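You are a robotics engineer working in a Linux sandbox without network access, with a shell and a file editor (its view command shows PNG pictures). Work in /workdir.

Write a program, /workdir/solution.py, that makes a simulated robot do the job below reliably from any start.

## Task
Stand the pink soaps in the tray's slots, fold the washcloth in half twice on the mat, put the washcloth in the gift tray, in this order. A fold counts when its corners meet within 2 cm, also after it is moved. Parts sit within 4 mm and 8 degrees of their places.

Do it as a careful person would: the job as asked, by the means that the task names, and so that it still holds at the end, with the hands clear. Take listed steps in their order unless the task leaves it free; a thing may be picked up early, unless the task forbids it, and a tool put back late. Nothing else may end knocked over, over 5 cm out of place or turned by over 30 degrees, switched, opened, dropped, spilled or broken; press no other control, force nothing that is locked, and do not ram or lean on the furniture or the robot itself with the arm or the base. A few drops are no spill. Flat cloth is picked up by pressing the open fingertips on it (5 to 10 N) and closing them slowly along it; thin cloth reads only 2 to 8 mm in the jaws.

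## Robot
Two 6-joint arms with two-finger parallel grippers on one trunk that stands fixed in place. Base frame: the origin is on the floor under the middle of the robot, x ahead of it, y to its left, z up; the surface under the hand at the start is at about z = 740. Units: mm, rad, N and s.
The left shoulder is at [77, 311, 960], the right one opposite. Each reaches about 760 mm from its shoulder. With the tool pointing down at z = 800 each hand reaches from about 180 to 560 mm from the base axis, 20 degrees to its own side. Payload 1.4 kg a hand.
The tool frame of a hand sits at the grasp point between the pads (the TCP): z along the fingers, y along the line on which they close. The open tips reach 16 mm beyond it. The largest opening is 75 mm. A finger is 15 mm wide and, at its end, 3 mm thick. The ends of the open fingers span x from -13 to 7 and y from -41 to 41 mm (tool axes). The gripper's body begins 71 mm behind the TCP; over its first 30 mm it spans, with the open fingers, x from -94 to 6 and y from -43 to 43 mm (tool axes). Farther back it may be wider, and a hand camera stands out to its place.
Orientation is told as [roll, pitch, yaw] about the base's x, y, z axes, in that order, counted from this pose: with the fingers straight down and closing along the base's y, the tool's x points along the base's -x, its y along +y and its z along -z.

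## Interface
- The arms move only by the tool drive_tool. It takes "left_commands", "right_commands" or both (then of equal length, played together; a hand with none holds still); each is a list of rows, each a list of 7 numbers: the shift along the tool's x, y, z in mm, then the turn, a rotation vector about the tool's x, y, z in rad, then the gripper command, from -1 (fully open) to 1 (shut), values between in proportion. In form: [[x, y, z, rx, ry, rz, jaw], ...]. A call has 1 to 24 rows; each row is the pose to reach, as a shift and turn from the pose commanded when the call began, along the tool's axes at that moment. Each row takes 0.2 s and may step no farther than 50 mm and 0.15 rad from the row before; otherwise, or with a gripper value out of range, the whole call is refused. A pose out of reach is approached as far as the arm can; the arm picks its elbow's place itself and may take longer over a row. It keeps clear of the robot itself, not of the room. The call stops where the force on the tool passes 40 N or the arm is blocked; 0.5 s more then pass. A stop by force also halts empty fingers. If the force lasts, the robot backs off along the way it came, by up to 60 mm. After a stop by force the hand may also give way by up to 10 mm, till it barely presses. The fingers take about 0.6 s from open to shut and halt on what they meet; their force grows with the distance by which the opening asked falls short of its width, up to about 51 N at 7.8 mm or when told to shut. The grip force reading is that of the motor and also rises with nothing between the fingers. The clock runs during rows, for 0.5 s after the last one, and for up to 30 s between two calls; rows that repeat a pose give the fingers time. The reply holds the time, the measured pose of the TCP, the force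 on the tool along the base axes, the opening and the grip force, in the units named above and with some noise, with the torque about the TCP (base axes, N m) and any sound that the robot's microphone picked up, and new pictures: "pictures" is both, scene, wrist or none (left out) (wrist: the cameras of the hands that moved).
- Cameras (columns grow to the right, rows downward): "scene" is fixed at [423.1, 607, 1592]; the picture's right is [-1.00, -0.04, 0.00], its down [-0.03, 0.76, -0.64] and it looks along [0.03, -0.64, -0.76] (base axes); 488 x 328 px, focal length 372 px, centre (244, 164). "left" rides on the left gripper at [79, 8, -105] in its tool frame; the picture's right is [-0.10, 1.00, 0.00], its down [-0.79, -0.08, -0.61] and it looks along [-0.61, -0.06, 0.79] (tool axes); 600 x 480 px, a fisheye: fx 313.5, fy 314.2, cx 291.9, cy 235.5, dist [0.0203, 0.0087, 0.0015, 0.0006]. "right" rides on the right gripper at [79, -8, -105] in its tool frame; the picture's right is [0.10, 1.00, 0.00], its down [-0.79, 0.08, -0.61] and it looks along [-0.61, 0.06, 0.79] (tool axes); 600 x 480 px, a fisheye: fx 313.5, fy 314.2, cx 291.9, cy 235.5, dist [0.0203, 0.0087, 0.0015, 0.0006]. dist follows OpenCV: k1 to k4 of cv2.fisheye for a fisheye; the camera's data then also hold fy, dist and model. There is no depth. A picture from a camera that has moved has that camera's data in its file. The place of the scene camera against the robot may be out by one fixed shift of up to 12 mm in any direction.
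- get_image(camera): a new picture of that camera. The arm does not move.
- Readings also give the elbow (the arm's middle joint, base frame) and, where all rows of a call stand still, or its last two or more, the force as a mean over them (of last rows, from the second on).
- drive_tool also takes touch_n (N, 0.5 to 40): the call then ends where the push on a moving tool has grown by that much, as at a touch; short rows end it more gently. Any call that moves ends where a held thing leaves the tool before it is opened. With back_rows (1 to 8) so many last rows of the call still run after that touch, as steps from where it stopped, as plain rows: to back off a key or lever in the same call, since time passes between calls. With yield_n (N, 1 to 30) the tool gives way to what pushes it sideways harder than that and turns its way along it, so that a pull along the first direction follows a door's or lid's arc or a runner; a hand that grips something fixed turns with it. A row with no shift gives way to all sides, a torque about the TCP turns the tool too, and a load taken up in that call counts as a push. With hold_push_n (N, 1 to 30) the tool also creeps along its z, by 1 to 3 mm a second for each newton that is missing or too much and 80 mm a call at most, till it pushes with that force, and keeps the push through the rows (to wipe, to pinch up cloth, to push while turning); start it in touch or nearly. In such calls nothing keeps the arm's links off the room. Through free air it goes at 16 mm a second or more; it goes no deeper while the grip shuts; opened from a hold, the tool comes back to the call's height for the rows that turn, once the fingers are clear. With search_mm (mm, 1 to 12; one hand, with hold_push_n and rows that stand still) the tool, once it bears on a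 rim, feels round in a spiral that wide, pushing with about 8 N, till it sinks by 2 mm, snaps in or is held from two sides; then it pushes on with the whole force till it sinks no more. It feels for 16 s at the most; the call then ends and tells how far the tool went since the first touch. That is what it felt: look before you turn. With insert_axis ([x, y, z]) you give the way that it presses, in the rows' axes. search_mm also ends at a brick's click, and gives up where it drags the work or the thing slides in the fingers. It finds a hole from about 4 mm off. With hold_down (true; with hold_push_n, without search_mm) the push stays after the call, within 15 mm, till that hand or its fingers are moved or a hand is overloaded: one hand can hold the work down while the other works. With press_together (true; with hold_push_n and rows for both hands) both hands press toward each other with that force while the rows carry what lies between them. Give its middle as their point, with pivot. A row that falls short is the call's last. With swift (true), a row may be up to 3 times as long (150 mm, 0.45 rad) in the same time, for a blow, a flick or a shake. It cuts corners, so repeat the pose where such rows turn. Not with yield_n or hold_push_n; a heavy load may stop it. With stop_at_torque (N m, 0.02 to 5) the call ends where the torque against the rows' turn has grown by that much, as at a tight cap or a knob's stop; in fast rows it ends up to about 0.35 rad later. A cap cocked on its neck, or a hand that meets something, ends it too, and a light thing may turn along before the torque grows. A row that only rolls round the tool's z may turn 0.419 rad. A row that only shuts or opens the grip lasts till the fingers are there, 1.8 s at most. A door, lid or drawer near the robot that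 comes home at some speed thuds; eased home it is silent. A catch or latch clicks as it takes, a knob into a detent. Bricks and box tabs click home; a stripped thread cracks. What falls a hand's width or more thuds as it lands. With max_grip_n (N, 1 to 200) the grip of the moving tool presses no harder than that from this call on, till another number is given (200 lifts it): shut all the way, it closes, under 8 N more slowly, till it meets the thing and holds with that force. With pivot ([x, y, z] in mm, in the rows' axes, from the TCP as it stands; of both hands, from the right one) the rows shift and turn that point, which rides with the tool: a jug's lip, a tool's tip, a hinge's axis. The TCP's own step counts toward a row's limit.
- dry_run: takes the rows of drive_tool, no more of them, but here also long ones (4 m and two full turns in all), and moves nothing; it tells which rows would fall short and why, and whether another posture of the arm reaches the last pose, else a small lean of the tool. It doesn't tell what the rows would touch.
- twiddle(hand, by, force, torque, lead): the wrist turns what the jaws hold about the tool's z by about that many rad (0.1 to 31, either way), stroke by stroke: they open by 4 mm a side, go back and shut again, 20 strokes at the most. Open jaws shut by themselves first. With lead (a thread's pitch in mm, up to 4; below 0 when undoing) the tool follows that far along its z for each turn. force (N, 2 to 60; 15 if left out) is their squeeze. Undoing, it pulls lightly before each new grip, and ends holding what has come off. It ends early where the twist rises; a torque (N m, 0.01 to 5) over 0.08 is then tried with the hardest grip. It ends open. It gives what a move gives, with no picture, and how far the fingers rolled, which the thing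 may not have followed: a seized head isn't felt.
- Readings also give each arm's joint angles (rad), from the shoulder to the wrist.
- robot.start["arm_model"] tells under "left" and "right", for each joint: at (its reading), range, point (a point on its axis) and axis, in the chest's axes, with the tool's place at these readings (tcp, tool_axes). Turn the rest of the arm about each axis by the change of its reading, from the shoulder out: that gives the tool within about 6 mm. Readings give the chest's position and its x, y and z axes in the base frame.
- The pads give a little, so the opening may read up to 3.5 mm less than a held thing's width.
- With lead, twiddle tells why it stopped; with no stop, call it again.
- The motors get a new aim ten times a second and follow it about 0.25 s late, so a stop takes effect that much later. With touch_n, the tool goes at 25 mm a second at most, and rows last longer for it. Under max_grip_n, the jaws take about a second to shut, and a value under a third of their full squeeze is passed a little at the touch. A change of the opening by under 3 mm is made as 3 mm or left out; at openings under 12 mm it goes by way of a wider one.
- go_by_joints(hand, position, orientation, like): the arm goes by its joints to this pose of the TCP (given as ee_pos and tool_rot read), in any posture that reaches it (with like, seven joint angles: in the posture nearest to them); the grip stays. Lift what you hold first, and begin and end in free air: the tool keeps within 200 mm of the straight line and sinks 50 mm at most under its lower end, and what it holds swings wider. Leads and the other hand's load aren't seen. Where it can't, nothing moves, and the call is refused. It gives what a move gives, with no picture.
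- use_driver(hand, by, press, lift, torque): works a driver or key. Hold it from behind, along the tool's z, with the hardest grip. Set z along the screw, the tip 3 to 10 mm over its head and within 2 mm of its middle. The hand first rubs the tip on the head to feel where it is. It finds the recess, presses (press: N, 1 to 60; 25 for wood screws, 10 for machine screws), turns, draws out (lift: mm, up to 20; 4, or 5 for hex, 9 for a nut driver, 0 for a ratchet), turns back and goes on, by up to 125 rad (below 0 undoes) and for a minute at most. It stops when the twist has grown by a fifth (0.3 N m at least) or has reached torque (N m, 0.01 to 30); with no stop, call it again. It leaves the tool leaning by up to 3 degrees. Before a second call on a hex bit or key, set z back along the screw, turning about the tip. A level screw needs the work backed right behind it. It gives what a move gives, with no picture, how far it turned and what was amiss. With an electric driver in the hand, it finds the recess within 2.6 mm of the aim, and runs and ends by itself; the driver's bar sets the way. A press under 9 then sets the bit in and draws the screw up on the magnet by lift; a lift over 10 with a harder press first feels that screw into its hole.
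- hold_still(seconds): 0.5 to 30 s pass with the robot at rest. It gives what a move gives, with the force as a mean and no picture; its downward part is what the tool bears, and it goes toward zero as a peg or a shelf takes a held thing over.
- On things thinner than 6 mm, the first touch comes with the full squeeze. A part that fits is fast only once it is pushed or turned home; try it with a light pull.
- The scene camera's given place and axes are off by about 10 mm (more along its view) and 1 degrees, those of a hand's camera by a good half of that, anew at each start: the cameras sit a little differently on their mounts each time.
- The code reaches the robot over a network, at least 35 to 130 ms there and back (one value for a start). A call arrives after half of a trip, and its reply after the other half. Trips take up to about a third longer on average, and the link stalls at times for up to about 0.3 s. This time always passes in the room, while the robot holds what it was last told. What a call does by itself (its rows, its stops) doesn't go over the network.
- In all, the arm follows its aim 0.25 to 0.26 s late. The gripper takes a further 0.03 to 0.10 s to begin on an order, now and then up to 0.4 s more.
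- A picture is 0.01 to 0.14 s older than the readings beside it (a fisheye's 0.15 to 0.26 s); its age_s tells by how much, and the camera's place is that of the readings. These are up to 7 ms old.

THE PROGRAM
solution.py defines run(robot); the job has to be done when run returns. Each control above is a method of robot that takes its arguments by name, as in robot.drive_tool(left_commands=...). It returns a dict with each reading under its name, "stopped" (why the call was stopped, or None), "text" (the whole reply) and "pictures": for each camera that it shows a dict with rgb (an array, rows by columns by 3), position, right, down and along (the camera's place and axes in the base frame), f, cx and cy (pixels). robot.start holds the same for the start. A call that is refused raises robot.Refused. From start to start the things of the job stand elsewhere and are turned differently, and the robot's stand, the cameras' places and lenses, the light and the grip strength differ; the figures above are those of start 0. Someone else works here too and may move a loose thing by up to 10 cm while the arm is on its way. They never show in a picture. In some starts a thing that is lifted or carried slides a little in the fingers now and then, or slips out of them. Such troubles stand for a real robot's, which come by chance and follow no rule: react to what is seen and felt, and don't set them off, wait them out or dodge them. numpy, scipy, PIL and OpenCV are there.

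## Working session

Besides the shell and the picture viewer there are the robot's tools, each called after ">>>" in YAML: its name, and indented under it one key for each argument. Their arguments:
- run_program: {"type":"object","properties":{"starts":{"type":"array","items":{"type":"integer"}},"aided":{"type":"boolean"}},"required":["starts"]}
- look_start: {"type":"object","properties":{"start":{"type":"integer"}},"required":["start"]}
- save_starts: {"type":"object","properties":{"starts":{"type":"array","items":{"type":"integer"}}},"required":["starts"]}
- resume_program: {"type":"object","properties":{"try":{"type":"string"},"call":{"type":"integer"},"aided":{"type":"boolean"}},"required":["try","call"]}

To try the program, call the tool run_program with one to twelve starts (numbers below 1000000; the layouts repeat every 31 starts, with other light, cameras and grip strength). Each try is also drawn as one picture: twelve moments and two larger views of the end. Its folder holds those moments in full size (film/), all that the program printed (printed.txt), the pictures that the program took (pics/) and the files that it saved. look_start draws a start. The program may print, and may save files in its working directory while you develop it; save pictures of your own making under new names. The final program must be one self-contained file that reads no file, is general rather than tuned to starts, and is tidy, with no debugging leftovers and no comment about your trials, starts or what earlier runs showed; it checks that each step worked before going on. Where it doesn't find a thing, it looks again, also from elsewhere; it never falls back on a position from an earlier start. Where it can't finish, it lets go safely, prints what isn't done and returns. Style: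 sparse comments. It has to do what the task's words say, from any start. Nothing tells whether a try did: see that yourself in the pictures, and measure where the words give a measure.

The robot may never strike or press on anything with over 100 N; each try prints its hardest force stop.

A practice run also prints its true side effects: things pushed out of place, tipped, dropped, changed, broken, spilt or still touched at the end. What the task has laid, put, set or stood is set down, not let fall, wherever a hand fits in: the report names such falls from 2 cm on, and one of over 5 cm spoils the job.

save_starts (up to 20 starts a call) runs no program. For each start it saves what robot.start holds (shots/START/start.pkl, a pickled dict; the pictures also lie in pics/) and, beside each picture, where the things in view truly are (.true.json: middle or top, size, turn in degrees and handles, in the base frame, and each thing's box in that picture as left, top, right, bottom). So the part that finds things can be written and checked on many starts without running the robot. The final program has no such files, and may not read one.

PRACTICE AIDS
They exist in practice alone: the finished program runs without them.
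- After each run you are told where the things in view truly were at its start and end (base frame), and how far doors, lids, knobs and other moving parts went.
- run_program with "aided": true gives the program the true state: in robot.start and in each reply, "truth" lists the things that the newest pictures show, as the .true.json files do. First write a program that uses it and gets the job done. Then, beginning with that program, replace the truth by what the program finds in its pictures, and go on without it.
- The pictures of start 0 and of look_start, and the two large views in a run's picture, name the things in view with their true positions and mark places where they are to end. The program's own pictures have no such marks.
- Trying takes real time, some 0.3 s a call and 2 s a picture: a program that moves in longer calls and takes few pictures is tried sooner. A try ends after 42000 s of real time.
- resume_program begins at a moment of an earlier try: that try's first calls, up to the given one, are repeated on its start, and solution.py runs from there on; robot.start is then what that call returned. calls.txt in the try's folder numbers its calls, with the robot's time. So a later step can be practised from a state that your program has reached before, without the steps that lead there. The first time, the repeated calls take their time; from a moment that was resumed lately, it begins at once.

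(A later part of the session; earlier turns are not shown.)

```bash
cd /workdir; cat src/f_cloth_plan.py src/e_cloth_sight.py src/h_main.py
```

```text
# ---------------------------------------------------------------- planning the hands' ways with the cloth

LEANS = np.radians(np.arange(-20, 61, 10))
FIRST_FOLD_OFFSET = 1.5
SECOND_FOLD_LANDING = 92.0
# The inner layer creeps out in the second fold; set back by this much at the end that is carried, it does so at both ends alike.
END_LEDGE = 11.0
# A narrow ledge along the open side shows where the bottom layer ends.
SIDE_LEDGE = 2.0


class Grip:
    """A way of taking cloth. The fingers are set down `opening` apart within a `tolerance`, press with `force` and shut on `layers`.

    With a tilt, the outer finger stands lower, on the mat, and sweeps the cloth's end up to the inner one.
    The hand may take so many `turns` about the vertical, and `stiffness` is the cost of twisting what it holds.
    The stops head from the inner finger to the outer one.
    """

    def __init__(self, opening, force, tilt, layers, tolerance, release=45, bracing=0.0, turns=2, stiffness=8.0):
        self.opening, self.force, self.tilt, self.layers, self.tolerance = opening, force, tilt, layers, tolerance
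        self.release, self.bracing = release, bracing
        self.turn, self.lean = np.array(list(itertools.product(np.arange(turns) * 2 * np.pi / turns, LEANS))).T
        twist, askew = np.abs(wrap(self.turn - self.turn[:, None])), np.abs(wrap(self.turn, np.pi))[:, None]
        self.change = stiffness * (3 * twist ** 2 + (self.lean - self.lean[:, None]) ** 2) + 2 * askew ** 2
        self.change[(twist > 1.7) | (askew > 0.6)] = np.inf

    def postures(self, stops):
        """For each way of holding the hand, the stops as rows of x, y, z, yaw, lean and roll."""
        x, y, z, closing = np.moveaxis(stops, -1, 0)[..., None, :]
        turn, lean = self.turn[:, None], self.lean[:, None]
        return np.stack(np.broadcast_arrays(x, y, z, closing + turn - np.pi / 2, lean, -self.tilt * np.cos(turn)), -1)

    def opened(self, row, width):
        """The row from which the fingers, at that width, shut onto the given one."""
        if not self.tilt:
            return row
        return row + np.r_[direction(self.outward(row)) * (max(width, 8) / 2 - 4), np.sin(self.tilt) * max(width, 8) / 2, 0, 0, 0]

    @staticmethod
    def outward(row):
        return row[3] - np.sign(row[5]) * np.pi / 2

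    def slide(self, arm, row):
        """How far the fingers are, sideways, from where they would shut onto a row."""
        return at_height(arm.tip - to_world(fingers_at(self.opened(row, arm.width)), FINGERTIP), 0)

    def snag(self, mat, stops):
        """From 0 to 1, how likely the outer finger is to run into the mat's edge."""
        def inset(reach):
            points = stops[..., :3] + reach * np.concatenate([direction(stops[..., 3]), 0 * stops[..., :1]], -1)
            return MAT_HALF - np.abs(to_local(mat, points)[..., :2]).max(-1)

        return np.clip(np.minimum(18 - inset(self.opening - 4), 22 + inset(4)) / 15, 0, 1) ** 2


CORNER_GRIP = Grip(50, 7, 0.1, 1, 6, bracing=0.3, turns=12, stiffness=0.12)
EDGE_GRIP = Grip(45, 7, 0.0, 1, 1.0)
END_GRIP = Grip(62, 6, 0.14, 2, 8, release=40, bracing=0.45)
STACK_GRIP = Grip(75, 9, 0.2, 4, 8, release=62)
STROKE = Grip(30, 3, 0.0, 2, 20)
TOP_GRIP = Grip(34, 3.5, 0.0, 1, 20, turns=12, stiffness=0.12)


def fingers_at(rows):
    """The tool's poses with the lowest edge of the shut fingertips at these rows."""
    R = rot_z(rows[..., 3]) @ rot_x(rows[..., 5]) @ rot_y(-rows[..., 4]) @ TOOL_DOWN
    return rows[..., :3] - turned(R, FINGERTIP) + 7.5 * np.abs(R[..., 2:, 0]) * UP, R


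def raised(row, by):
    return row + np.r_[by * UP, 0, 0, 0]


def in_between(rows, count=4):
    marks = np.linspace(0, len(rows) - 1, count * (len(rows) - 1) + 1)
    return np.array([np.interp(marks, np.arange(len(rows)), column) for column in rows.T]).T


class Task:
    """What one hand is to do: take the cloth and lift it through some stops, then lead it through others."""

    def __init__(self, arm, grip, take, lead):
        self.arm, self.grip, self.start = arm, grip, take[..., 0, :]
        self.take, self.lead = grip.postures(take), grip.postures(lead)
        self.take_costs, self.lead_costs = self.strain(self.take), self.strain(self.lead)

    def strain(self, rows):
        margin = self.arm.margin(fingers_at(rows)).min(-1)
        return np.where(margin > 0.06, 0.5 * self.grip.lean ** 2 + 4 * np.maximum(0.35 - margin, 0), np.inf)

    def cost(self):
        return ((self.take_costs[..., :, None] + self.grip.change).min(-2) + self.lead_costs).min(-1)

    def routes(self, rig, things, count):
        """The easiest routes that are in reach and clear of things: cost, rows and joint angles."""
        arm, grip, found = self.arm, self.grip, []
        costs = self.take_costs[:, None] + grip.change + self.lead_costs
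        for _ in range(12 * count):
            take, lead = np.unravel_index(costs.argmin(), costs.shape)
            if len(found) == count or costs[take, lead] > 6:
                break
            rows = np.vstack([self.take[take], self.lead[lead]])
            bearing = np.unwrap(heading(rows[:, :2] - arm_base(arm.side)[:2]))
            rows[:, 3] = bearing + wrap(rows[:, 3] - bearing)
            start = grip.opened(rows[0], grip.opening)
            q = arm.joints(fingers_at(np.vstack([raised(start, 70), start, in_between(rows), raised(rows[-1], 70)])))
            fine = joint_margin(q) > 0.03
            if fine.all():
                centres, radii = arm.body(q, grip.opening)
                fine = rig.room((centres + np.where(radii > 0, 0, 18)[:, None] * UP, radii), things) > 4
                fine &= rig.room((centres, radii), things, floor=0) > 4
            if fine.all():
                found.append((costs[take, lead], rows, q))
                costs[np.ix_(grip.turn == grip.turn[take], grip.turn == grip.turn[lead])] += 0.3
            if not fine[:2].all():
                costs[take] = np.inf
            if not fine[-4:].all():
                costs[:, lead] = np.inf
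            costs[take, lead] = np.inf
        return found


def joint_cost(tasks):
    """The cost of two hands' tasks, with what it costs where one hand is in the other arm's way."""
    cost = sum(task.cost() for task in tasks)
    for mine, other in (tasks, tasks[::-1]):
        base = arm_base(other.arm.side)[:2]
        for rows in ("take", "lead"):
            hand, reach = (getattr(task, rows)[..., 0, :, :2] - base for task in (mine, other))
            along = np.clip((hand * reach).sum(-1) / (reach * reach).sum(-1), 0, 1)
            cost = cost + np.maximum(190 - norm(hand - along[..., None] * reach).min(-1), 0) / 40
    return cost


def plan_tasks(rig, tasks, things):
    """The easiest routes for one hand or for two at once: their cost and each arm's rows; None if there are none."""
    choices = [task.routes(rig, things, 1 if len(tasks) == 1 else 8) for task in tasks]
    for choice in sorted(itertools.product(*choices), key=lambda routes: sum(route[0] for route in routes)):
        joints = {task.arm: route[2] for task, route in zip(tasks, choice)}
        if rig.gap({**{arm: rig.rest_joints(arm) for arm in rig.arms}, **joints}).min() > 22:
            return sum(route[0] for route in choice), {task.arm: route[1] for task, route in zip(tasks, choice)}
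    return None


def cheapest(count, options, costs):
    order = np.argsort(costs)[:count]
    return options[order], costs[order]


def best_plan(rig, options, costs, tasks_for, things, tries=25):
    """Of the cheapest options, the first that the hands can carry out: its cost, itself and their rows; None if none."""
    for index in np.argsort(costs)[:tries]:
        plan = plan_tasks(rig, tasks_for(options[index]), things) if np.isfinite(costs[index]) else None
        if plan:
            note('  plan', getattr(options[index], 'name', options[index]), 'cost', costs[index], plan[0], [(a.name, np.degrees(r[[0, -1], 3:5]).round().tolist()) for a, r in plan[1].items()])  #dev
            return costs[index], options[index], plan[1]
    return None


def corner_stops(corner, lift):
    place, inward, _ = corner
    return placed([*place[:2], inward, 1], [[30, 0, 0, np.pi], [30, 0, lift, np.pi]], place[2])


def spreading(arm, corner, flat, hand):
    """A corner's way while the cloth is hung up by two and laid out along the frame's x axis.

    The cloth turns over unless the frame is of the given hand.
    """
    way = [(-125, 110, 280), (-105, 110, 225), (-35, 110, 145), (60, 116, 65), (115, 124, 28), (115, 124, 12)]
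    lead = placed(flat, [(x, arm.side * y, z, arm.side * np.pi / 4) for x, y, z in way])
    lead[..., 3] += np.pi * (np.asarray(flat)[..., 3:] != hand)
    return Task(arm, CORNER_GRIP, corner_stops(corner, 110), lead)


def dragging(arm, grip, corner, frame, lift):
    """The way of a part of the cloth by which one hand draws the rest along the frame's x axis."""
    way = [(130 - lift, lift), (140 - 0.5 * lift, 0.5 * lift), (150, 14)]
    return Task(arm, grip, corner_stops(corner, min(lift, 110)), placed(frame, [(x, 0, z, 0) for x, z in way]))


def first_fold(arm, flat, half, width=2 * CLOTH_HALF):
    """Lifted by the ends of its middle line, the cloth hangs doubled; it is laid along the frame's x axis."""
    x, y = -FIRST_FOLD_OFFSET, arm.side * (CLOTH_HALF - 18)
    take = placed(flat, [(x, arm.side * (width / 2 - 18), 0, 0), (x, y, 150, 0)])
    way = [(-95, 150), (-82, 122), (-35, 88), (15, 48), (54, 12)]
    return Task(arm, EDGE_GRIP, take, placed(half, [(along, y, z, 0) for along, z in way]))


def second_fold(arm, half, farther=0.0):
    """The end on the frame's y axis is carried over in an arc onto the other."""
    arc = [(4 + 86 * np.cos(t), 86 * np.sin(t)) for t in np.radians([25, 55, 90, 125, 150])]
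    stops = placed(half, [(-8, y, z, np.pi / 2) for y, z in [(CLOTH_HALF - 44, 0)] + arc + [(-SECOND_FOLD_LANDING - farther, 26)]])
    return Task(arm, END_GRIP, stops[..., :2, :], stops[..., 2:, :])


def into_tray(arm, quarter, bed, z):
    """The stack hangs from the end with its corners, which is on the frame's -y side, and is laid into the tray."""
    take = placed(quarter, [(-13, y, height, -np.pi / 2) for y, height in ((-12, 0), (-6, 50), (14, 150))])
    lead = placed(bed, [(-5, y, height, -np.pi / 2) for y, height in ((55, 147), (45, 100), (15, 60), (-20, 25), (-20, 8))], z)
    return Task(arm, STACK_GRIP, take, lead)



# ---------------------------------------------------------------- seeing the cloth
# A frame of the cloth is [x, y, heading, hand]; hand is 1, or -1 where its y axis is mirrored.
# A stop of the fingers is [x, y, z, the heading along which they close].

CLOTH_HALF = 137.75
FLAT, HALF, QUARTER = CLOTH_HALF * np.array([[1, 1], [0.5, 1], [0.5, 0.5]])
LAYER = 6.0
HEM = 1.0


def direction(angle):
    return np.stack([np.cos(angle), np.sin(angle)], -1)


def placed(frames, stops, z=MAT_Z):
    """Stops that are given in the cloth's frame, in the base frame; for one frame or many."""
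    x, y, turn, hand = np.moveaxis(np.asarray(frames, float), -1, 0)[..., None]
    a, b, height, closing = np.asarray(stops, float).T
    c, s = np.cos(turn), np.sin(turn)
    return np.stack(np.broadcast_arrays(x + c * a - s * hand * b, y + s * a + c * hand * b, z + height, turn + hand * closing), -1)


def spots(frame, xy, z):
    """Points that are given in the cloth's frame, in the base frame."""
    xy = np.asarray(xy, float)
    return placed(frame, np.pad(xy.reshape(-1, 2), ((0, 0), (0, 2))), z)[:, :3].reshape(*xy.shape[:-1], 3)


def moved(frames, along=0.0, across=0.0, turn=0.0, hand=1):
    """Frames shifted along their own axes, turned and mirrored."""
    stop = placed(frames, [[along, across, 0, turn]])[..., 0, :]
    return np.stack([stop[..., 0], stop[..., 1], stop[..., 3], np.asarray(frames)[..., 3] * hand], -1)


def in_frame(frame, points):
    out = direction(frame[2])
    return (points - frame[:2]) @ np.array([out, frame[3] * out[::-1] * [-1, 1]]).T


def rim(half, step=8.0, inset=10.0):
    """Stops round a rectangle, heading out of it; and for each the side that it is on."""
    stops = []
    for side in range(4):
        out, reach, span = direction(side * np.pi / 2), half[side % 2], half[1 - side % 2] - inset
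        stops += [[*(reach * out + t * out[::-1] * [-1, 1]), 0, side * np.pi / 2] for t in np.linspace(-span, span, int(2 * span / step) + 1)]
    return np.array(stops), np.round(np.array(stops)[:, 3] / (np.pi / 2)).astype(int)


def edges_across(view, points):
    """For strips of points that run out of the cloth: the index at which its top layer ends, and at which all of it does."""
    seen = ndimage.minimum_filter1d(view.look_up(view.open, points).min(-1) > 0.9, 13)
    cloth = view.look_up(view.yellow(), points).mean(-1) > 0.5
    slope = ndimage.gaussian_filter1d(view.look_up(np.log(view.grey + 2), points).mean(-1), 2.0, order=1)
    sharp = np.abs(slope - ndimage.median_filter(slope, (1, 41))) * seen
    peaks = (sharp > max(0.007, 7 * np.median(sharp))) & (sharp == ndimage.maximum_filter1d(sharp, 9))
    found = np.full((len(points), 2), np.nan)
    for ends, rims, inside, visible in zip(found, peaks, cloth, seen):
        outer = np.argmax(~inside & visible) - 4
        if outer > 20 and visible[outer - 20:outer].all():
            ends[:] = min([*np.nonzero(rims)[0], outer]), outer
    return found


def line_start(along, across):
    """Where the straight line begins that most of these points lie on."""
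    known = np.isfinite(across)
    if known.mean() < 0.5:
        raise Surprise("a corner of the washcloth can't be made out")
    slopes = np.linspace(-0.25, 0.25, 51)[:, None]
    starts = across[known] - slopes * along[known]
    middles = np.median(starts, axis=1, keepdims=True)
    return middles[np.argmin(np.minimum(np.abs(starts - middles), 1.5).mean(1) + 2 * np.abs(slopes[:, 0])), 0]


def corner_layers(view, frame, corner, z):
    """From a view straight down on a corner of the cloth: where in the frame its top layer ends, and where all layers do."""
    out, across = np.sign(corner), np.arange(-48, 30, 0.25)
    top, outer = np.array(corner, float), np.array(corner, float)
    for first in (30, 9):
        along = first + np.arange(0, 40, 4.0)
        for k in (0, 1):
            inward = along[:, None, None] + np.arange(-4, 4.1, 0.5)
            strips = np.broadcast_arrays(corner[k] + out[k] * across[:, None], top[1 - k] - out[1 - k] * inward)[::1 - 2 * k]
            ends = across[0] + 0.25 * edges_across(view, spots(frame, np.stack(strips, -1), z))
            top[k], outer[k] = (corner[k] + out[k] * (line_start(along, end) - HEM) for end in ends.T)
    return top, outer


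def edge_end(view, frame, corner, z, k):
    """Follow the outline along the edge that faces the frame's axis k toward a corner: where does it first turn off?"""
    out, steps = np.sign(corner), np.arange(-45, 35, 0.25)
    strips = np.broadcast_arrays(steps, steps[:, None])[::1 - 2 * k]
    points = spots(frame, corner + out * np.stack(strips, -1), z)
    labels = ndimage.label(cv2.morphologyEx(np.uint8(view.look_up(view.yellow(), points) > 0.5), cv2.MORPH_OPEN, disc(3)))[0]
    cloth = (labels == labels[0, 0]) & (labels > 0)
    if not cloth.any() or cloth[-1].any() or cloth[:, -1].any():
        raise Surprise("a corner of the washcloth can't be made out")
    reach = np.where(cloth, steps, -99).max(1)
    score = ndimage.uniform_filter1d(reach, 5) + 0.7 * steps
    last = score[:np.argmax(np.maximum.accumulate(score) - score > 0.8) + 1].argmax()
    return corner + out * (np.array([reach[max(last - 8, 0)], steps[last] + 1])[::1 - 2 * k] - HEM)


class Outline:
    """The cloth as seen from above in some views, at the height of its edges."""

    def __init__(self, views, near, z):
        self.grid, self.z = Grid(near, np.array([320, 320]), 1.25), z
        points = self.grid.points(z)
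        seen = np.array([view.look_up(view.open, points) for view in views]) > 0.99
        share = np.where(seen, [view.look_up(view.yellow(), points) for view in views], 1).min(0) * seen.any(0)
        labels, count = ndimage.label(cv2.morphologyEx((share > 0.5).astype(np.uint8), cv2.MORPH_OPEN, disc(2)))
        if count == 0:
            raise Surprise("the washcloth was not found")
        self.mask = ndimage.binary_fill_holes(labels == np.bincount(labels.ravel())[1:].argmax() + 1)
        self.depth = ndimage.distance_transform_edt(self.mask) * self.grid.step
        self.area = self.mask.sum() * self.grid.step ** 2
        self.centre = self.grid.xy[self.mask].mean(0)
        contour = max(cv2.findContours(self.mask.astype(np.uint8), cv2.RETR_EXTERNAL, cv2.CHAIN_APPROX_NONE)[0], key=len)[:, 0, ::-1]
        self.whole = ndimage.minimum_filter(seen.any(0), 7, mode="constant")[tuple(contour.T)].mean() > 0.99
        contour = ndimage.gaussian_filter1d(self.grid.place(contour), 1.5, axis=0, mode="wrap")
        length = np.r_[0, np.cumsum(norm(np.diff(contour, axis=0)))]
        self.contour = np.array([np.interp(np.arange(0, length[-1]), length, axis) for axis in contour.T]).T

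    def beyond(self, stops, reach=30.0):
        """How far beyond each stop, along its heading, the cloth ends."""
        steps = np.arange(0.25 - reach, reach, 0.5)[:, None]
        return 0.5 * self.grid.read(self.mask, stops[:, None, :2] + steps * direction(stops[:, 3])[:, None]).sum(1) - reach

    def fit(self, frame, stops):
        """The frame in which the stops lie on the outline, and how far that is from each."""
        slopes = np.c_[direction(stops[:, 3]), stops[:, 0] * np.sin(stops[:, 3]) - stops[:, 1] * np.cos(stops[:, 3])]
        for scale in (20, 10, 5, 3, 2, 2):
            miss = self.beyond(placed(frame, stops))
            weights = 1 / np.sqrt(1 + (miss / scale) ** 2)
            frame = moved(frame, *np.linalg.lstsq(slopes * weights[:, None], miss * weights, rcond=1e-4)[0])
        return frame, self.beyond(placed(frame, stops))

    def extremes(self):
        """The four points of the outline that span the most."""
        hull = cv2.convexHull(self.contour[::3].astype(np.float32))[:, 0]
        spans = hull - hull[:, None]
        areas = spans[:, :, None, 0] * spans[:, None, :, 1] - spans[:, :, None, 1] * spans[:, None, :, 0]
        i, j = np.unravel_index(np.ptp(areas, axis=2).argmax(), areas.shape[:2])
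        return hull[[i, j, areas[i, j].argmax(), areas[i, j].argmin()]]

    def flat_frame(self, laid):
        """If the cloth is smooth from the edge that trailed to its middle: the frame with that line for its y axis, and its length."""
        stops = rim(FLAT, 4, 8)[0]
        stops = stops[stops[:, 0] < 30]
        frame = self.fit(np.r_[self.centre, laid[2:]], stops)[0]
        ends, worst = [], 0
        for sign in (1, -1):
            own, miss = self.fit(frame, stops[sign * stops[:, 1] > 85])
            ends.append(placed(own, [[0, sign * CLOTH_HALF, 0, 0]])[0, :2])
            worst = max(worst, np.percentile(np.abs(miss), 90), 30 * abs(wrap(own[2] - frame[2])))
            note('  flat?', own, np.percentile(np.abs(miss), [50, 90, 100]), placed(own, [[-CLOTH_HALF, sign * CLOTH_HALF, 0, 0]])[0, :2])  #dev
        note('  flat?', worst, norm(ends[0] - ends[1]) - 2 * CLOTH_HALF, self.area / (2 * CLOTH_HALF) ** 2)  #dev
        if worst < 5.0 and abs(norm(ends[0] - ends[1]) - 2 * CLOTH_HALF) < 14 and self.area > 3.3 * CLOTH_HALF ** 2:
            return np.r_[np.mean(ends, axis=0), heading(ends[0] - ends[1]) - laid[3] * np.pi / 2, laid[3]], norm(ends[0] - ends[1])
        return None

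    def folded_frame(self, guess, half, creases):
        """The frame of a folded cloth that lies about as guessed, laid along its creases; and how far each side is off."""
        stops, side = rim(half, 5, 22)
        frame = np.r_[self.centre, guess[2:]]
        for _ in range(2):
            frame = self.fit(frame, stops[np.isin(side, creases)])[0]
            miss = self.beyond(placed(frame, stops))
            off = np.array([np.median(miss[side == k]) for k in range(4)])
        note('  folded?', frame, off, [np.percentile(miss[side == k], [5, 95]).round().tolist() for k in range(4)])  #dev
        return frame, off

    def corners(self):
        """What may be corners of the cloth: place, heading into the cloth and doubt, the likeliest first."""
        def chord(first, last):
            return np.roll(self.contour, -last, axis=0) - np.roll(self.contour, -first, axis=0)

        def between(a, b):
            return np.abs(wrap(heading(a) - heading(b)))

        ahead, behind = unit(chord(6, 26)), unit(chord(-6, -26))
        inward = unit(ahead + behind)
        bend = sum(between(chord(6 * s, 20 * s), chord(20 * s, 42 * s)) for s in (1, -1))
        blunt = np.abs(between(chord(0, 9), chord(0, -9)) - between(ahead, behind))
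        doubt = 2 * np.abs(between(ahead, behind) - np.pi / 2) + 0.7 * bend + 1.5 * blunt
        doubt += np.minimum(norm(self.contour[:, None] - self.extremes()).min(1) / 30, 1)
        doubt[self.grid.read(self.depth, self.contour + 25 * inward) < 8] = np.inf
        best = np.nonzero((doubt == ndimage.minimum_filter1d(doubt, 61, mode="wrap")) & (doubt < 4.0))[0]
        return [(at_height(self.contour[i], MAT_Z), heading(inward[i]), doubt[i]) for i in best[np.argsort(doubt[best])]]

    def agrees_with(self, view):
        """Whether a later view shows the cloth in the same place."""
        points = self.grid.points(self.z)
        there = (self.depth > 8) & view.sees(points)
        return there.sum() < 300 or view.look_up(np.maximum(view.yellow(), 1 - view.lit), points)[there].mean() > 0.93


# ---------------------------------------------------------------- the job

def run(robot):
    rig = Rig(robot)
    soaps = Soaps(rig)
    cloth = Washcloth(rig, soaps)
    try:
        Survey(rig).run()
        soaps.run()
        note('SOAPS DONE')  #dev
        cloth.run()
        note('CLOTH DONE', cloth_truth(rig))  #dev
        rig.park(*rig.arms)
        print("Done.")
    except (Trouble, robot.Refused) as trouble:
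        note('TROUBLE', trouble)  #dev
        print("Not done:", trouble)
```

```bash
cd /workdir; cat src/c_robot.py
```

```text
# ---------------------------------------------------------------- the arms

JOINT_LAG = np.array([3.7, 12.0, 5.5, 4.0, 4.5, 5.5]) * 1e-3
JOINT_STIFFNESS = np.array([80, 80, 80, 15, 10, 10]) * 1e3
OPEN_TIPS = np.array([[5.7, -39.0, 13.5], [5.7, 39.0, 13.5]])
FINGERTIP = np.array([0.0, 0.0, FINGER_REACH])
# An arm's errors: shift and turn of its base, joint offsets, shift and turn of its camera, play of its first joint.
ERROR_SIGMAS = np.r_[12, 6, 4, [0.012] * 3, 0.01, 0.02, 0.02, 0.05, 0.015, 0.04, [6] * 3, [0.009] * 3, 0.003]
# A finger's section at its tip and at its root: z, its ends in x, its thickness.
FINGER_SECTIONS = np.array([[FINGER_REACH, -8, 7, 3], [-68, -70, 7, 16]])
HAND_BALLS = np.array([[x, y, -82, 16] for x in (-82, -44, -6) for y in (-38, 0, 38)]
                      + [[-44, 0, -118, 36], [-44, 0, -160, 36]]
                      + [[x, 0, -122, 10] for x in (15, 35, 55)] + [[88, 0, -118, 22]], float)
MOUNTING_PLATE = Box((np.array([45.0, 0.0, 863.0]), np.eye(3)), [115, 385, 32])
LINE_OF_SIGHT = unit([-0.33, 0.0, 0.94])


def pose_of(vector):
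    return vector[:3], rot(vector[3:6])


def finger_points(opening, count=8):
    """Points along the edges of the two fingers."""
    z, back, front, thick = np.linspace(*FINGER_SECTIONS, count).T
    return np.array([np.c_[np.concatenate([back, front] * 2), sign * (opening / 2 + np.r_[0 * z, 0 * z, thick, thick]), np.tile(z, 4)]
                     for sign in (-1, 1)])


class Arm:
    """One arm. Joint angles are as the motors read them, poses are where the hand truly is.

    The joints are soft, so the command (aim) leads the wanted angles (goal) by what friction holds
    back (way), by a learnt correction (trim) and by what it takes to press on something (push).
    """

    def __init__(self, name, start):
        self.name, self.side = name, SIDE[name]
        self.errors = np.zeros(len(ERROR_SIGMAS))
        self.way = np.zeros(6)
        self.white = self.hidden = self.tips = None
        self.load = np.zeros((0, 3))
        self.mounts = []
        self.read(start)
        self.restart()
        self.jaw = self.width

    def read(self, reply):
        q = np.delete(reply[self.name + "_joint angles"], 2)
        roll, pitch, yaw = reply[self.name + "_tool_rot"]
        (p, R), points, axes = chain(self.side, q)
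        miss = np.r_[reply[self.name + "_ee_pos"] - p, rotvec(rot_z(yaw) @ rot_y(pitch) @ rot_x(roll) @ TOOL_DOWN @ R.T)]
        weight = np.repeat([1 / 0.1, 1 / 0.0015], 3)
        J = np.vstack([np.cross(axes, p - points).T, axes.T]) * weight[:, None]
        self.q = q + np.linalg.solve(J.T @ J + np.eye(6) / 0.0008 ** 2, J.T @ (miss * weight))
        self.width = reply[self.name + "_width"]
        self.force = np.array(reply.get(self.name + "_mean force", reply[self.name + "_force"]), float)

    def restart(self):
        """After a stop the robot's command is where the hand has got to."""
        self.goal, self.aim = self.q, chain(self.side, self.q)[0]
        self.trim, self.push, self.checks = np.zeros(6), np.zeros(3), 0

    def check_aim(self):
        """In free air the readings tell where the command must be."""
        told = chain(self.side, self.q + JOINT_LAG * self.way)[0]
        self.checks = self.checks + 1 if norm(told[0] - self.aim[0]) < 20 else 0
        self.aim = blend(self.aim, told, max(1 / (self.checks + 1), 0.15))

    def base_error(self):
        shift, turn = pose_of(self.errors)
        return arm_base(self.side) + shift - turn @ arm_base(self.side), turn

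    def offsets(self, way):
        return self.errors[6:12] + np.r_[self.errors[18] * way, np.zeros(5)]

    def pose_at(self, q, way=0.0):
        return compose(self.base_error(), chain(self.side, q + self.offsets(way))[0])

    @property
    def pose(self):
        return self.pose_at(self.q, self.way[0])

    @property
    def target(self):
        return self.pose_at(self.goal, self.way[0])

    @property
    def tip(self):
        return to_world(self.pose, FINGERTIP)

    def joints(self, pose, way=0.0):
        return solve_joints(self.side, compose(inverse(self.base_error()), pose)) - self.offsets(way)

    def margin(self, pose):
        return joint_margin(self.joints(pose))

    def body(self, q, opening=None, load=None):
        """Balls that cover the arm, the hand, its camera and its load: centres and radii."""
        tool, joints, axes = chain(self.side, q + self.offsets(0))
        ends = np.moveaxis(joints, -2, 0)
        links = [a + t * (b - a) for a, b, n in zip(ends[1:], ends[2:], (3, 6, 2)) for t in np.linspace(0, 1, n + 1)[1:]]
        links.append(ends[4] + 52 * self.side * axes[..., 4, :])
        fingers = finger_points(self.width if opening is None else opening).reshape(-1, 3)
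        hand = np.vstack([HAND_BALLS[:, :3], fingers, self.load if load is None else load])
        centres = np.concatenate([np.stack(links, -2), carried(tool, hand)], -2)
        radii = np.r_[[45] * 3, [38] * 9, HAND_BALLS[:, 3], np.zeros(len(hand) - len(HAND_BALLS))]
        return to_world(self.base_error(), centres), radii

    def mount(self):
        shifts, turns = zip(*self.mounts)
        return np.mean(shifts, axis=0), rot(np.mean([rotvec(R @ turns[0].T) for R in turns], axis=0)) @ turns[0]

    def eye(self):
        """The camera's pose in the tool's frame."""
        return compose(self.mount(), pose_of(self.errors[12:18]))

    def camera_pose(self, given, q, way):
        on_tool = compose(inverse(chain(self.side, q)[0]), given)
        return compose(self.pose_at(q, way), compose(on_tool, pose_of(self.errors[12:18])))

    def error_twists(self, camera, q, way, about):
        """How a point that rides with the camera moves with each of the arm's errors."""
        _, points, axes = chain(self.side, q + self.offsets(way))
        joints = [twist(a, p, about) for a, p in zip(axes, points)]
        base = frame_twists((arm_base(self.side), np.eye(3)), about)
        return np.array(base + joints + frame_twists(camera, about) + [way * joints[0]]).T

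    def lead_to(self, q, jaw, push):
        """The command that leads on to these joint angles: a pose and an opening."""
        self.way = np.clip(self.way + (q - self.goal) / 0.0015, -1, 1)
        self.goal, self.jaw, self.push = q, jaw, push
        tool, points, axes = chain(self.side, q)
        torque = np.cross(axes, to_world(tool, FINGERTIP) - points) @ push
        self.aim = chain(self.side, q + JOINT_LAG * self.way + self.trim + torque / JOINT_STIFFNESS)[0]
        return self.aim, jaw


def in_sight(rays, R):
    """Whether the camera of a hand that is turned by R shows what lies along these rays, past the open fingers."""
    across, aside, _ = np.moveaxis(unit(rays) @ R, -1, 0)
    return (across < 0.03) & (np.abs(aside) < 0.62) & (across > np.where(np.abs(aside) > 0.42, -0.6, -0.47))


def drive_row(origin, pose, opening):
    p, R = compose(inverse(origin), pose)
    return [*p, *rotvec(R), float(np.clip(1 - 2 * opening / FULL_OPENING, -1, 1))]


def rows_needed(a, b):
    return int(max(norm(b[0] - a[0]) / 48, norm(rotvec(b[1] @ a[1].T)) / 0.125)) + 1


def pace(paths, step):
    """Resample joint paths of equal length into rows of at most step mm that ease in and out."""
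    effort = 1e-6
    for arm, path in paths.items():
        p, R = chain(arm.side, path)[0]
        turn = np.maximum(np.linalg.norm(np.diff(R, axis=0), axis=(1, 2)) / np.sqrt(2), np.abs(np.diff(path, axis=0)).max(1))
        effort = np.maximum(effort, np.maximum(norm(np.diff(p, axis=0)) / step, turn / min(0.11, 0.006 * step)))
    done = np.r_[0, np.cumsum(effort)]
    speeds = np.ones(int(np.ceil(done[-1] + (1.0 if done[-1] > 0.5 else 0))))
    speeds[[0, -1]] = 0.5
    marks = np.cumsum(speeds) / speeds.sum() * done[-1]
    return {arm: np.array([np.interp(marks, done, joint) for joint in path.T]).T for arm, path in paths.items()}


class Rig:
    """The robot's two arms and three cameras, and what they have to keep clear of."""

    def __init__(self, robot):
        self.robot = robot
        self.left, self.right = self.arms = [Arm(name, robot.start) for name in SIDE]
        self.mat, self.looks = None, 0
        self.scene_pose = given_pose(self.picture("scene"))
        self.scene_white = None
        for arm in self.arms:
            arm.mounts.append(compose(inverse(chain(arm.side, arm.q)[0]), given_pose(self.picture(arm.name))))

    def other(self, arm):
        return self.left if arm is self.right else self.right

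    def room(self, body, things=(), floor=MAT_Z):
        """How far a body keeps from the walls, the robot's plate, a level floor and some things."""
        centres, radii = body
        gaps = [centres[..., 2] - floor] + [thing.gap(centres) for thing in (MOUNTING_PLATE, *things)]
        if self.mat is not None:
            local = to_local(self.mat, centres)
            gaps += [local[..., 1] - BENCH_RIGHT, BENCH_BACK - local[..., 0]]
        return (np.min(gaps, axis=0) - radii).min(-1)

    def gap(self, joints):
        """The room between the two arms at these joint angles; an arm that isn't named stays where it is."""
        (a, first), (b, second) = (arm.body(joints.get(arm, arm.q)) for arm in self.arms)
        some = (first > 0) | (np.arange(len(first)) % 8 == 3), (second > 0) | (np.arange(len(second)) % 8 == 3)
        apart = norm(a[..., some[0], None, :] - b[..., None, some[1], :])
        return (apart - np.maximum(first[some[0], None], 8) - np.maximum(second[some[1]], 8)).min((-1, -2))

    def call(self, control, **arguments):
        reply = getattr(self.robot, control)(**arguments)
        _T['n'] += 1; _T['t'] = reply.get('time_s', _T['t']); _T['truth'] = reply.get('truth') or _T.get('truth')  #dev
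        if reply['stopped'] or 'reach' in reply['text'] or 'sound' in reply['text'] or 'heard' in reply['text']: note('  !', [l for l in reply['text'].split('\n') if not l.startswith(('left_', 'right_', 'chest', 'time', 'left joints', 'right joints'))])  #dev
        if "left_ee_pos" in reply:
            for arm in self.arms:
                arm.read(reply)
        return reply

    def play(self, paths, jaws=None, pushes=None, **options):
        """Play rows of joint angles. Openings and pushes are given for each row, or reached evenly. False if stopped."""
        count = len(next(iter(paths.values())))
        stops = {}
        for arm, path in paths.items():
            jaw, push = (jaws or {}).get(arm, arm.jaw), np.asarray((pushes or {}).get(arm, arm.push), float)
            stops[arm] = [(arm.aim, arm.jaw), *map(arm.lead_to, path, jaw if np.ndim(jaw) else np.linspace(arm.jaw, jaw, count + 1)[1:],
                                                   push if push.ndim > 1 else np.linspace(arm.push, push, count + 1)[1:])]
        splits = np.max([[rows_needed(a[0], b[0]) for a, b in zip(own, own[1:])] for own in stops.values()], axis=0)
        stops = {arm: own[:1] + [(blend(a[0], b[0], (k + 1) / n), b[1]) for a, b, n in zip(own, own[1:], splits) for k in range(n)]
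                 for arm, own in stops.items()}
        for part in np.array_split(np.arange(splits.sum()), np.ceil(splits.sum() / 24)):
            commands = {arm.name + "_commands": [drive_row(own[part[0]][0], *own[i + 1]) for i in part] for arm, own in stops.items()}
            if self.call("drive_tool", **commands, **options)["stopped"]:
                for arm in paths:
                    arm.restart()
                return False
        return True

    def stay(self, arms, rows, jaws=None, pushes=None, **options):
        return self.play({arm: [arm.goal] * rows for arm in arms}, jaws, pushes, **options)

    def path_through(self, arm, poses):
        """Joint angles along straight lines from the hand's target through some poses."""
        stops = [arm.target] + list(poses)
        dense = [blend(a, b, t) for a, b in zip(stops, stops[1:]) for t in np.linspace(0, 1, 9)[1:]]
        path, way = [arm.goal], arm.way[0]
        for pose in dense:
            way = np.clip(way + (arm.joints(pose, way)[0] - path[-1][0]) / 0.006, -1, 1)
            path.append(arm.joints(pose, way))
        if not joint_margin(np.array(path)).min() > -0.08:
            raise Trouble("a place is out of the %s arm's reach" % arm.name)

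    def follow(self, routes, step=25.0, jaws=None, pushes=None, **options):
        """Move the hands in straight lines through lists of poses of equal length."""
        return self.play(pace({arm: self.path_through(arm, poses) for arm, poses in routes.items()}, step), jaws, pushes, **options)

    def settle(self, goals, tolerance=1.5, tries=3):
        """Come down onto poses, again and again from the same side, till the readings agree with them sideways."""
        for attempt in range(tries):
            paths = {}
            for arm, pose in goals.items():
                if attempt == 0 or self.miss(arm, pose) > tolerance:
                    q = arm.joints(pose, 1.0)
                    lift = arm.joints(shifted(pose, 14 * UP), 1.0) - q
                    back = np.where(np.nan_to_num(lift) > 0, 1, -1) * np.maximum(np.abs(np.nan_to_num(lift)), 0.014) * [0, 1, 1, 1, 1, 1] - [0.008, 0, 0, 0, 0, 0]
                    if attempt:
                        arm.trim = np.clip(arm.trim + (q - arm.q) * (1.0 if attempt == 1 else 0.6), -0.04, 0.04)
                    start = pace({arm: np.array([arm.goal, q + back])}, 25.0)[arm]
                    paths[arm] = list(start) + [q + back * t for t in (1.0, 0.6, 0.25, 0.0)]
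            if not paths:
                break
            count = max(map(len, paths.values()))
            self.play({arm: path[:1] * (count - len(path)) + path for arm, path in paths.items()})
            note('   settle', *[(np.r_[arm.pose[0] - pose[0], np.degrees(rotvec(arm.pose[1] @ pose[1].T))]) for arm, pose in goals.items()])  #dev

    def miss(self, arm, pose):
        return max(norm((arm.pose[0] - pose[0])[:2]), 60 * norm(rotvec(arm.pose[1] @ pose[1].T)))

    def swing(self, goals, jaws=None, floor=800.0):
        """Travel by the joints, bending the way till it clears the walls, the other arm and all that is lower than floor."""
        t = np.linspace(0, 1, 25)[:, None]
        paths = {arm: arm.goal + t * (q - arm.goal) for arm, q in goals.items()}
        bends = np.random.default_rng(0).normal(size=(400, 6)) * np.linspace(0, 0.55, 400)[:, None]
        for arm, straight in paths.items():
            best = -np.inf
            for bend in bends:
                path = straight + np.sin(np.pi * t) * bend
                if joint_margin(path).min() >= min(0.0, joint_margin(straight).min()):
                    rooms = np.array([self.room(arm.body(path), floor=floor), self.gap({**paths, arm: path})])
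                    wanted = np.minimum(np.minimum(rooms[:, :1] + 120 * t.T, rooms[:, -1:] + 120 * (1 - t.T)), 35)
                    if (rooms - wanted).min() > best:
                        best, chosen = (rooms - wanted).min(), path
                    if best > -3:
                        break
            if best < -3: note('  swing shortfall', arm.name, best)  #dev
            if best < -25:
                raise Trouble("the %s arm has no free way" % arm.name)
            paths[arm] = chosen
            arm.trim = np.zeros(6)
        if not self.play(pace(paths, 36.0), jaws, {arm: np.zeros(3) for arm in goals}):
            return False
        for arm in goals:
            arm.check_aim()
        return True

    def rest_joints(self, arm):
        yaw = 0.45 if arm is self.left else -0.1
        return solve_joints(arm.side, (arm_base(arm.side) + rot_z(yaw) @ [215, 0, 50], hand_turn(yaw, 0.15)))

    def park(self, *arms):
        goals = {arm: self.rest_joints(arm) for arm in arms if np.abs(arm.q - self.rest_joints(arm)).max() > 0.1}
        if goals:
            self.swing(goals)

    def picture(self, camera):
        return self.call("get_image", camera=camera)["pictures"][camera]

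    def view(self, arm):
        picture = self.picture(arm.name)
        pose = arm.camera_pose(given_pose(picture), arm.q, arm.way[0])
        view = View(picture, pose, arm.white, self.hidden_by_fingers(arm, picture))
        view.source = (picture, pose, arm.white, self.hidden_by_fingers(arm, picture))  #dev
        return view

    def look(self, arm, target, distance, count, radius=0.0):
        """Views from above of all within a radius of a point, at about that distance and from places well apart."""
        random = np.random.default_rng(self.looks)
        self.looks += 1
        yaw, lean, roll, reach, x, y = random.uniform([-np.pi, -0.4, -0.4, 0.8, -0.6, -0.6], [np.pi, 1.2, 0.4, 1.25, 0.6, 0.6], (6000, 6)).T
        R = hand_turn(yaw, lean) @ rot_x(roll)
        eye = target + radius * np.c_[x, y, 0 * x] - R @ LINE_OF_SIGHT * distance * reach[:, None]
        q = arm.joints((eye - R @ arm.eye()[0], R))
        fine = joint_margin(q) > 0.1
        fine[fine] = (self.room(arm.body(q[fine], FULL_OPENING), floor=800) > 30) & (self.gap({arm: q[fine]}) > 40)
        ring = np.arange(12) * np.pi / 6
        rays = target + radius * np.c_[np.cos(ring), np.sin(ring), 0 * ring] - eye[fine, None]
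        shown = in_sight(rays, R[fine])
        worth = shown * -unit(rays)[..., 2] * np.minimum(distance / norm(rays), 1) ** 0.5
        q, eye, seen, views = q[fine], eye[fine], np.zeros(len(ring)), []
        for _ in range(count if fine.any() else 0):
            apart = np.min([norm(eye - view.pose[0]) / distance for view in views] + [np.full(len(q), 0.6)], axis=0)
            need = 0.35 ** seen
            best = np.argmax(3 * worth @ need / need.sum() + (1 if radius else 2) * apart - 0.12 * norm(q - arm.q))
            self.swing({arm: q[best]}, {} if len(arm.load) else {arm: FULL_OPENING})
            seen += shown[best]
            views.append(self.view(arm))
        return views

    def look_from(self, arm, target, side, points, floor=785.0):
        """A close view of a target and some points about it, as nearly from a given side as the arm allows."""
        random = np.random.default_rng(self.looks)
        self.looks += 1
        yaw, lean, roll, distance, x, y = random.uniform([-np.pi, -0.9, -0.7, 150, -0.16, -0.35], [np.pi, 1.2, 0.7, 280, 0.25, 0.35], (80000, 6)).T
        R = hand_turn(yaw, lean) @ rot_x(roll)
        back = -turned(R, unit(LINE_OF_SIGHT + np.c_[x, y, 0 * x]))
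        eye = target + back * distance[:, None]
        costs = np.where(in_sight(points - eye[:, None], R).all(-1), norm(back - side) + distance / 700, np.inf)
        some = np.argsort(costs)[:4000]
        q = arm.joints((eye[some] - R[some] @ arm.eye()[0], R[some]))
        fine = (joint_margin(q) > 0.08) & np.isfinite(costs[some])
        fine[fine] = (self.room(arm.body(q[fine], FULL_OPENING), floor=floor) > 25) & (self.gap({arm: q[fine]}) > 40)
        if not fine.any():
            raise Surprise("the %s hand can't get a close view" % arm.name)
        self.swing({arm: q[fine][np.argmin(costs[some][fine] + 0.04 * norm(q[fine] - arm.q))]}, {arm: FULL_OPENING}, floor)
        return self.view(arm)

    def hidden_by_fingers(self, arm, picture):
        if arm.hidden is None:
            return None
        hidden = arm.hidden.astype(np.uint8)
        lens = View(picture, arm.eye(), arm.white)
        hidden[:int(lens.project([0, 0, -68])[1]) - 25] = 0
        for points in filter(len, [*finger_points(max(arm.width, 0)), arm.load]):
            cv2.fillConvexPoly(hidden, cv2.convexHull(np.int32(lens.project(points))), 1)
        return cv2.dilate(hidden, disc(3)) > 0

    def scene_view(self):
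        picture = self.picture("scene")
        view = View(picture, self.scene_pose, self.scene_white, self.hidden_by_arms(View(picture, self.scene_pose, 0)))
        view.source = (picture, self.scene_pose, self.scene_white, view.open < 0.5)  #dev
        return view

    def hidden_by_arms(self, view):
        hidden = np.zeros(view.grey.shape, np.uint8)
        for arm in self.arms:
            for centre, radius in zip(*arm.body(arm.q)):
                depth = to_local(view.pose, centre)[2]
                if depth > 100:
                    cv2.circle(hidden, tuple(map(int, view.project(centre))), int((radius + 14) * view.focal[0] / depth), 1, -1)
        return hidden > 0


# ---------------------------------------------------------------- calibration

class Survey:
    """Finds the arms' and cameras' errors, and the mat, from how the mat looks at various poses of the hands."""

    def __init__(self, rig):
        self.rig = rig
        self.sights, self.misfits = [], []
        self.mat = self.first_mat = None

    def run(self):
        rig = self.rig
        rig.stay(rig.arms, 2, {arm: FULL_OPENING for arm in rig.arms})
        rig.park(*rig.arms)
        rig.mat = self.mat = self.first_mat = self.locate_mat()
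        for arm in rig.arms:
            self.tour(arm)
            rig.park(arm)
        self.align_scene()
        rig.mat = self.mat

    def locate_mat(self):
        rig = self.rig
        fit = find_mat(rig.scene_view())
        for arm, yaw in itertools.product(rig.arms, (0.6, 0.0)):
            if fit is None:
                turn = -arm.side * yaw
                rig.swing({arm: solve_joints(arm.side, (arm_base(arm.side) + rot_z(turn) @ [300, 0, 70], hand_turn(turn, 0.15)))})
                fit = find_mat(rig.view(arm))
                rig.park(arm)
        if fit is None:
            raise Trouble("the mat was not found")
        return at_height(fit.pose[0], MAT_Z), rot_z(heading(fit.pose[1][:, 0]))

    def outlooks(self, arm, count):
        """Joint angles, as unlike as possible, at which the camera has the mat in sight; in the order of a short tour."""
        random = np.random.default_rng(count)
        options = []
        for _ in range(2500):
            yaw, lean, roll, height = random.uniform([-2, -0.35, -0.45, 885], [2, 0.75, 0.45, 1010])
            R = hand_turn(yaw - 0.6 * arm.side, lean) @ rot_x(roll)
            aim = R @ LINE_OF_SIGHT
            eye = self.mat[0] + [*random.uniform(-50, 50, 2), 0] - aim * (height + (R @ arm.eye()[0])[2] - MAT_Z) / -aim[2]
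            pose = eye - R @ arm.eye()[0], R
            q = arm.joints(pose)
            if joint_margin(q) > 0.12 and aim[2] < -0.6 and eye[2] > 900 and pose[0][0] > 240 and abs(q[5]) < 1.5 and q[0] > -0.3:
                if self.rig.room(arm.body(q), floor=800) > 45 and self.rig.gap({arm: q}) > 50:
                    options.append(q)
        if len(options) < count:
            raise Trouble("the %s hand can't get a view of the mat" % arm.name)
        options = np.array(options)
        chosen = [options[norm(options - np.median(options, axis=0)).argmin()]]
        while len(chosen) < count:
            chosen.append(options[norm((options[:, None] - chosen) * [1.5, 1, 1, 1, 1.5, 0.6]).min(1).argmax()])
        order, left = [chosen[0]], chosen[1:]
        while left:
            order.append(left.pop(int(np.argmin([np.abs(q - order[-1]).max() for q in left]))))
        return order

    def tour(self, arm):
        """Look at the mat from more and more places, till enough of the sights agree."""
        rig, shots = self.rig, []
        for count in (9, 6, 5):
            for q in self.outlooks(arm, count):
                rig.swing({arm: q}, floor=830)
                picture = rig.picture(arm.name)
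                shots.append((picture, arm.q, arm.way[0]))
                arm.mounts.append(compose(inverse(chain(arm.side, arm.q)[0]), given_pose(picture)))
            keep('tour_' + arm.name, shots[-count:])  #dev
            self.digest(arm, shots)
            if sum(sight[0] is arm and misfit < 10 for sight, misfit in zip(self.sights, self.misfits)) >= 7:
                return
        raise Trouble("the %s hand's camera doesn't show the mat well enough" % arm.name)

    def digest(self, arm, shots):
        views = [View(picture, given_pose(picture)) for picture, _, _ in shots]
        arm.white = np.median([view.white for view in views], axis=0)
        arm.tips, gripper = fingertips([view.grey / view.level for view in views])
        arm.hidden = cv2.dilate(gripper.astype(np.uint8), disc(2)) > 0
        arm.lens = views[0]
        for reaches in (None, (12, 8, 5, 3, 3)):
            self.sights = [sight for sight in self.sights if sight[0] is not arm]
            for picture, q, way in shots:
                view = View(picture, arm.camera_pose(given_pose(picture), q, way), arm.white, arm.hidden)
                fit = find_mat(view) if reaches is None else Fit([view], mat_model, self.mat, [8, 8, 8, 0.03, 0.03, 0.03], reaches)
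                if fit is not None and fit.support >= 70 and norm(fit.pose[0] - self.mat[0]) < 90:
                    self.sights.append((arm, given_pose(picture), q, way, compose(inverse(view.pose), fit.pose), fit.information))
            self.solve()
        note(arm.name, 'errors', arm.errors[:3], np.degrees(arm.errors[3:12]), arm.errors[12:15], np.degrees(arm.errors[15:]), 'misfits', np.array(self.misfits), 'mat', self.mat[0], np.degrees(heading(self.mat[1][:, 0])))  #dev

    def solve(self):
        arms, size = self.rig.arms, len(ERROR_SIGMAS)
        prior = np.r_[ERROR_SIGMAS, ERROR_SIGMAS, 30, 30, 0.05] ** -2
        for iteration in range(10):
            drift = np.r_[arms[0].errors, arms[1].errors, (self.mat[0] - self.first_mat[0])[:2], rotvec(self.mat[1] @ self.first_mat[1].T)[2]]
            H, b = np.diag(prior), prior * drift
            self.misfits = []
            for arm, given, q, way, relative, information in self.sights:
                camera = arm.camera_pose(given, q, way)
                centre, R = compose(camera, relative)
                miss = np.r_[centre - self.mat[0], rotvec(R @ self.mat[1].T)]
                miss[5] = wrap(miss[5], np.pi / 2)
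                shake = np.array(frame_twists(camera, centre)).T * np.repeat([0.35, 0.0008], 3)
                W = np.linalg.inv(shake @ shake.T + 0.4 ** 2 * np.linalg.inv(information + np.diag(np.repeat([1e-4, 1.0], 3))))
                self.misfits.append(np.sqrt(miss @ W @ miss))
                W = W / (1 + miss @ W @ miss / (16 + 1e4 * 0.2 ** iteration))
                J = np.zeros((6, len(prior)))
                J[:, arms.index(arm) * size + np.arange(size)] = arm.error_twists(camera, q, way, centre)
                J[[0, 1, 5], [-3, -2, -1]] = -1
                H, b = H + J.T @ W @ J, b + J.T @ W @ miss
            for index, arm in enumerate(arms):
                if arm.tips is not None:
                    miss = self.tip_miss(arm, np.zeros(6))
                    J = np.zeros((4, len(prior)))
                    J[:, index * size + np.arange(12, 18)] = np.array([self.tip_miss(arm, 1e-4 * e) - miss for e in np.eye(6)]).T / 1e-4
                    weight = 0.3 / (1 + miss @ miss / (25 + 1e4 * 0.2 ** iteration))
                    H, b = H + weight * J.T @ J, b + weight * J.T @ miss
            step = -np.linalg.solve(H, b)
            for index, arm in enumerate(arms):
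                arm.errors = arm.errors + step[index * size:(index + 1) * size]
            self.mat = self.mat[0] + [*step[-3:-1], 0], rot_z(step[-1]) @ self.mat[1]

    def tip_miss(self, arm, change):
        arm.lens.pose = compose(arm.mount(), pose_of(arm.errors[12:18] + change))
        return (arm.lens.project(OPEN_TIPS) - arm.tips).ravel()

    def align_scene(self):
        view = self.rig.scene_view()
        fit = find_mat(view)
        self.rig.scene_white = view.white
        if fit is not None and norm(fit.pose[0] - self.mat[0]) < 90:
            self.rig.scene_pose = compose(self.mat, compose(inverse(fit.pose), view.pose))
```

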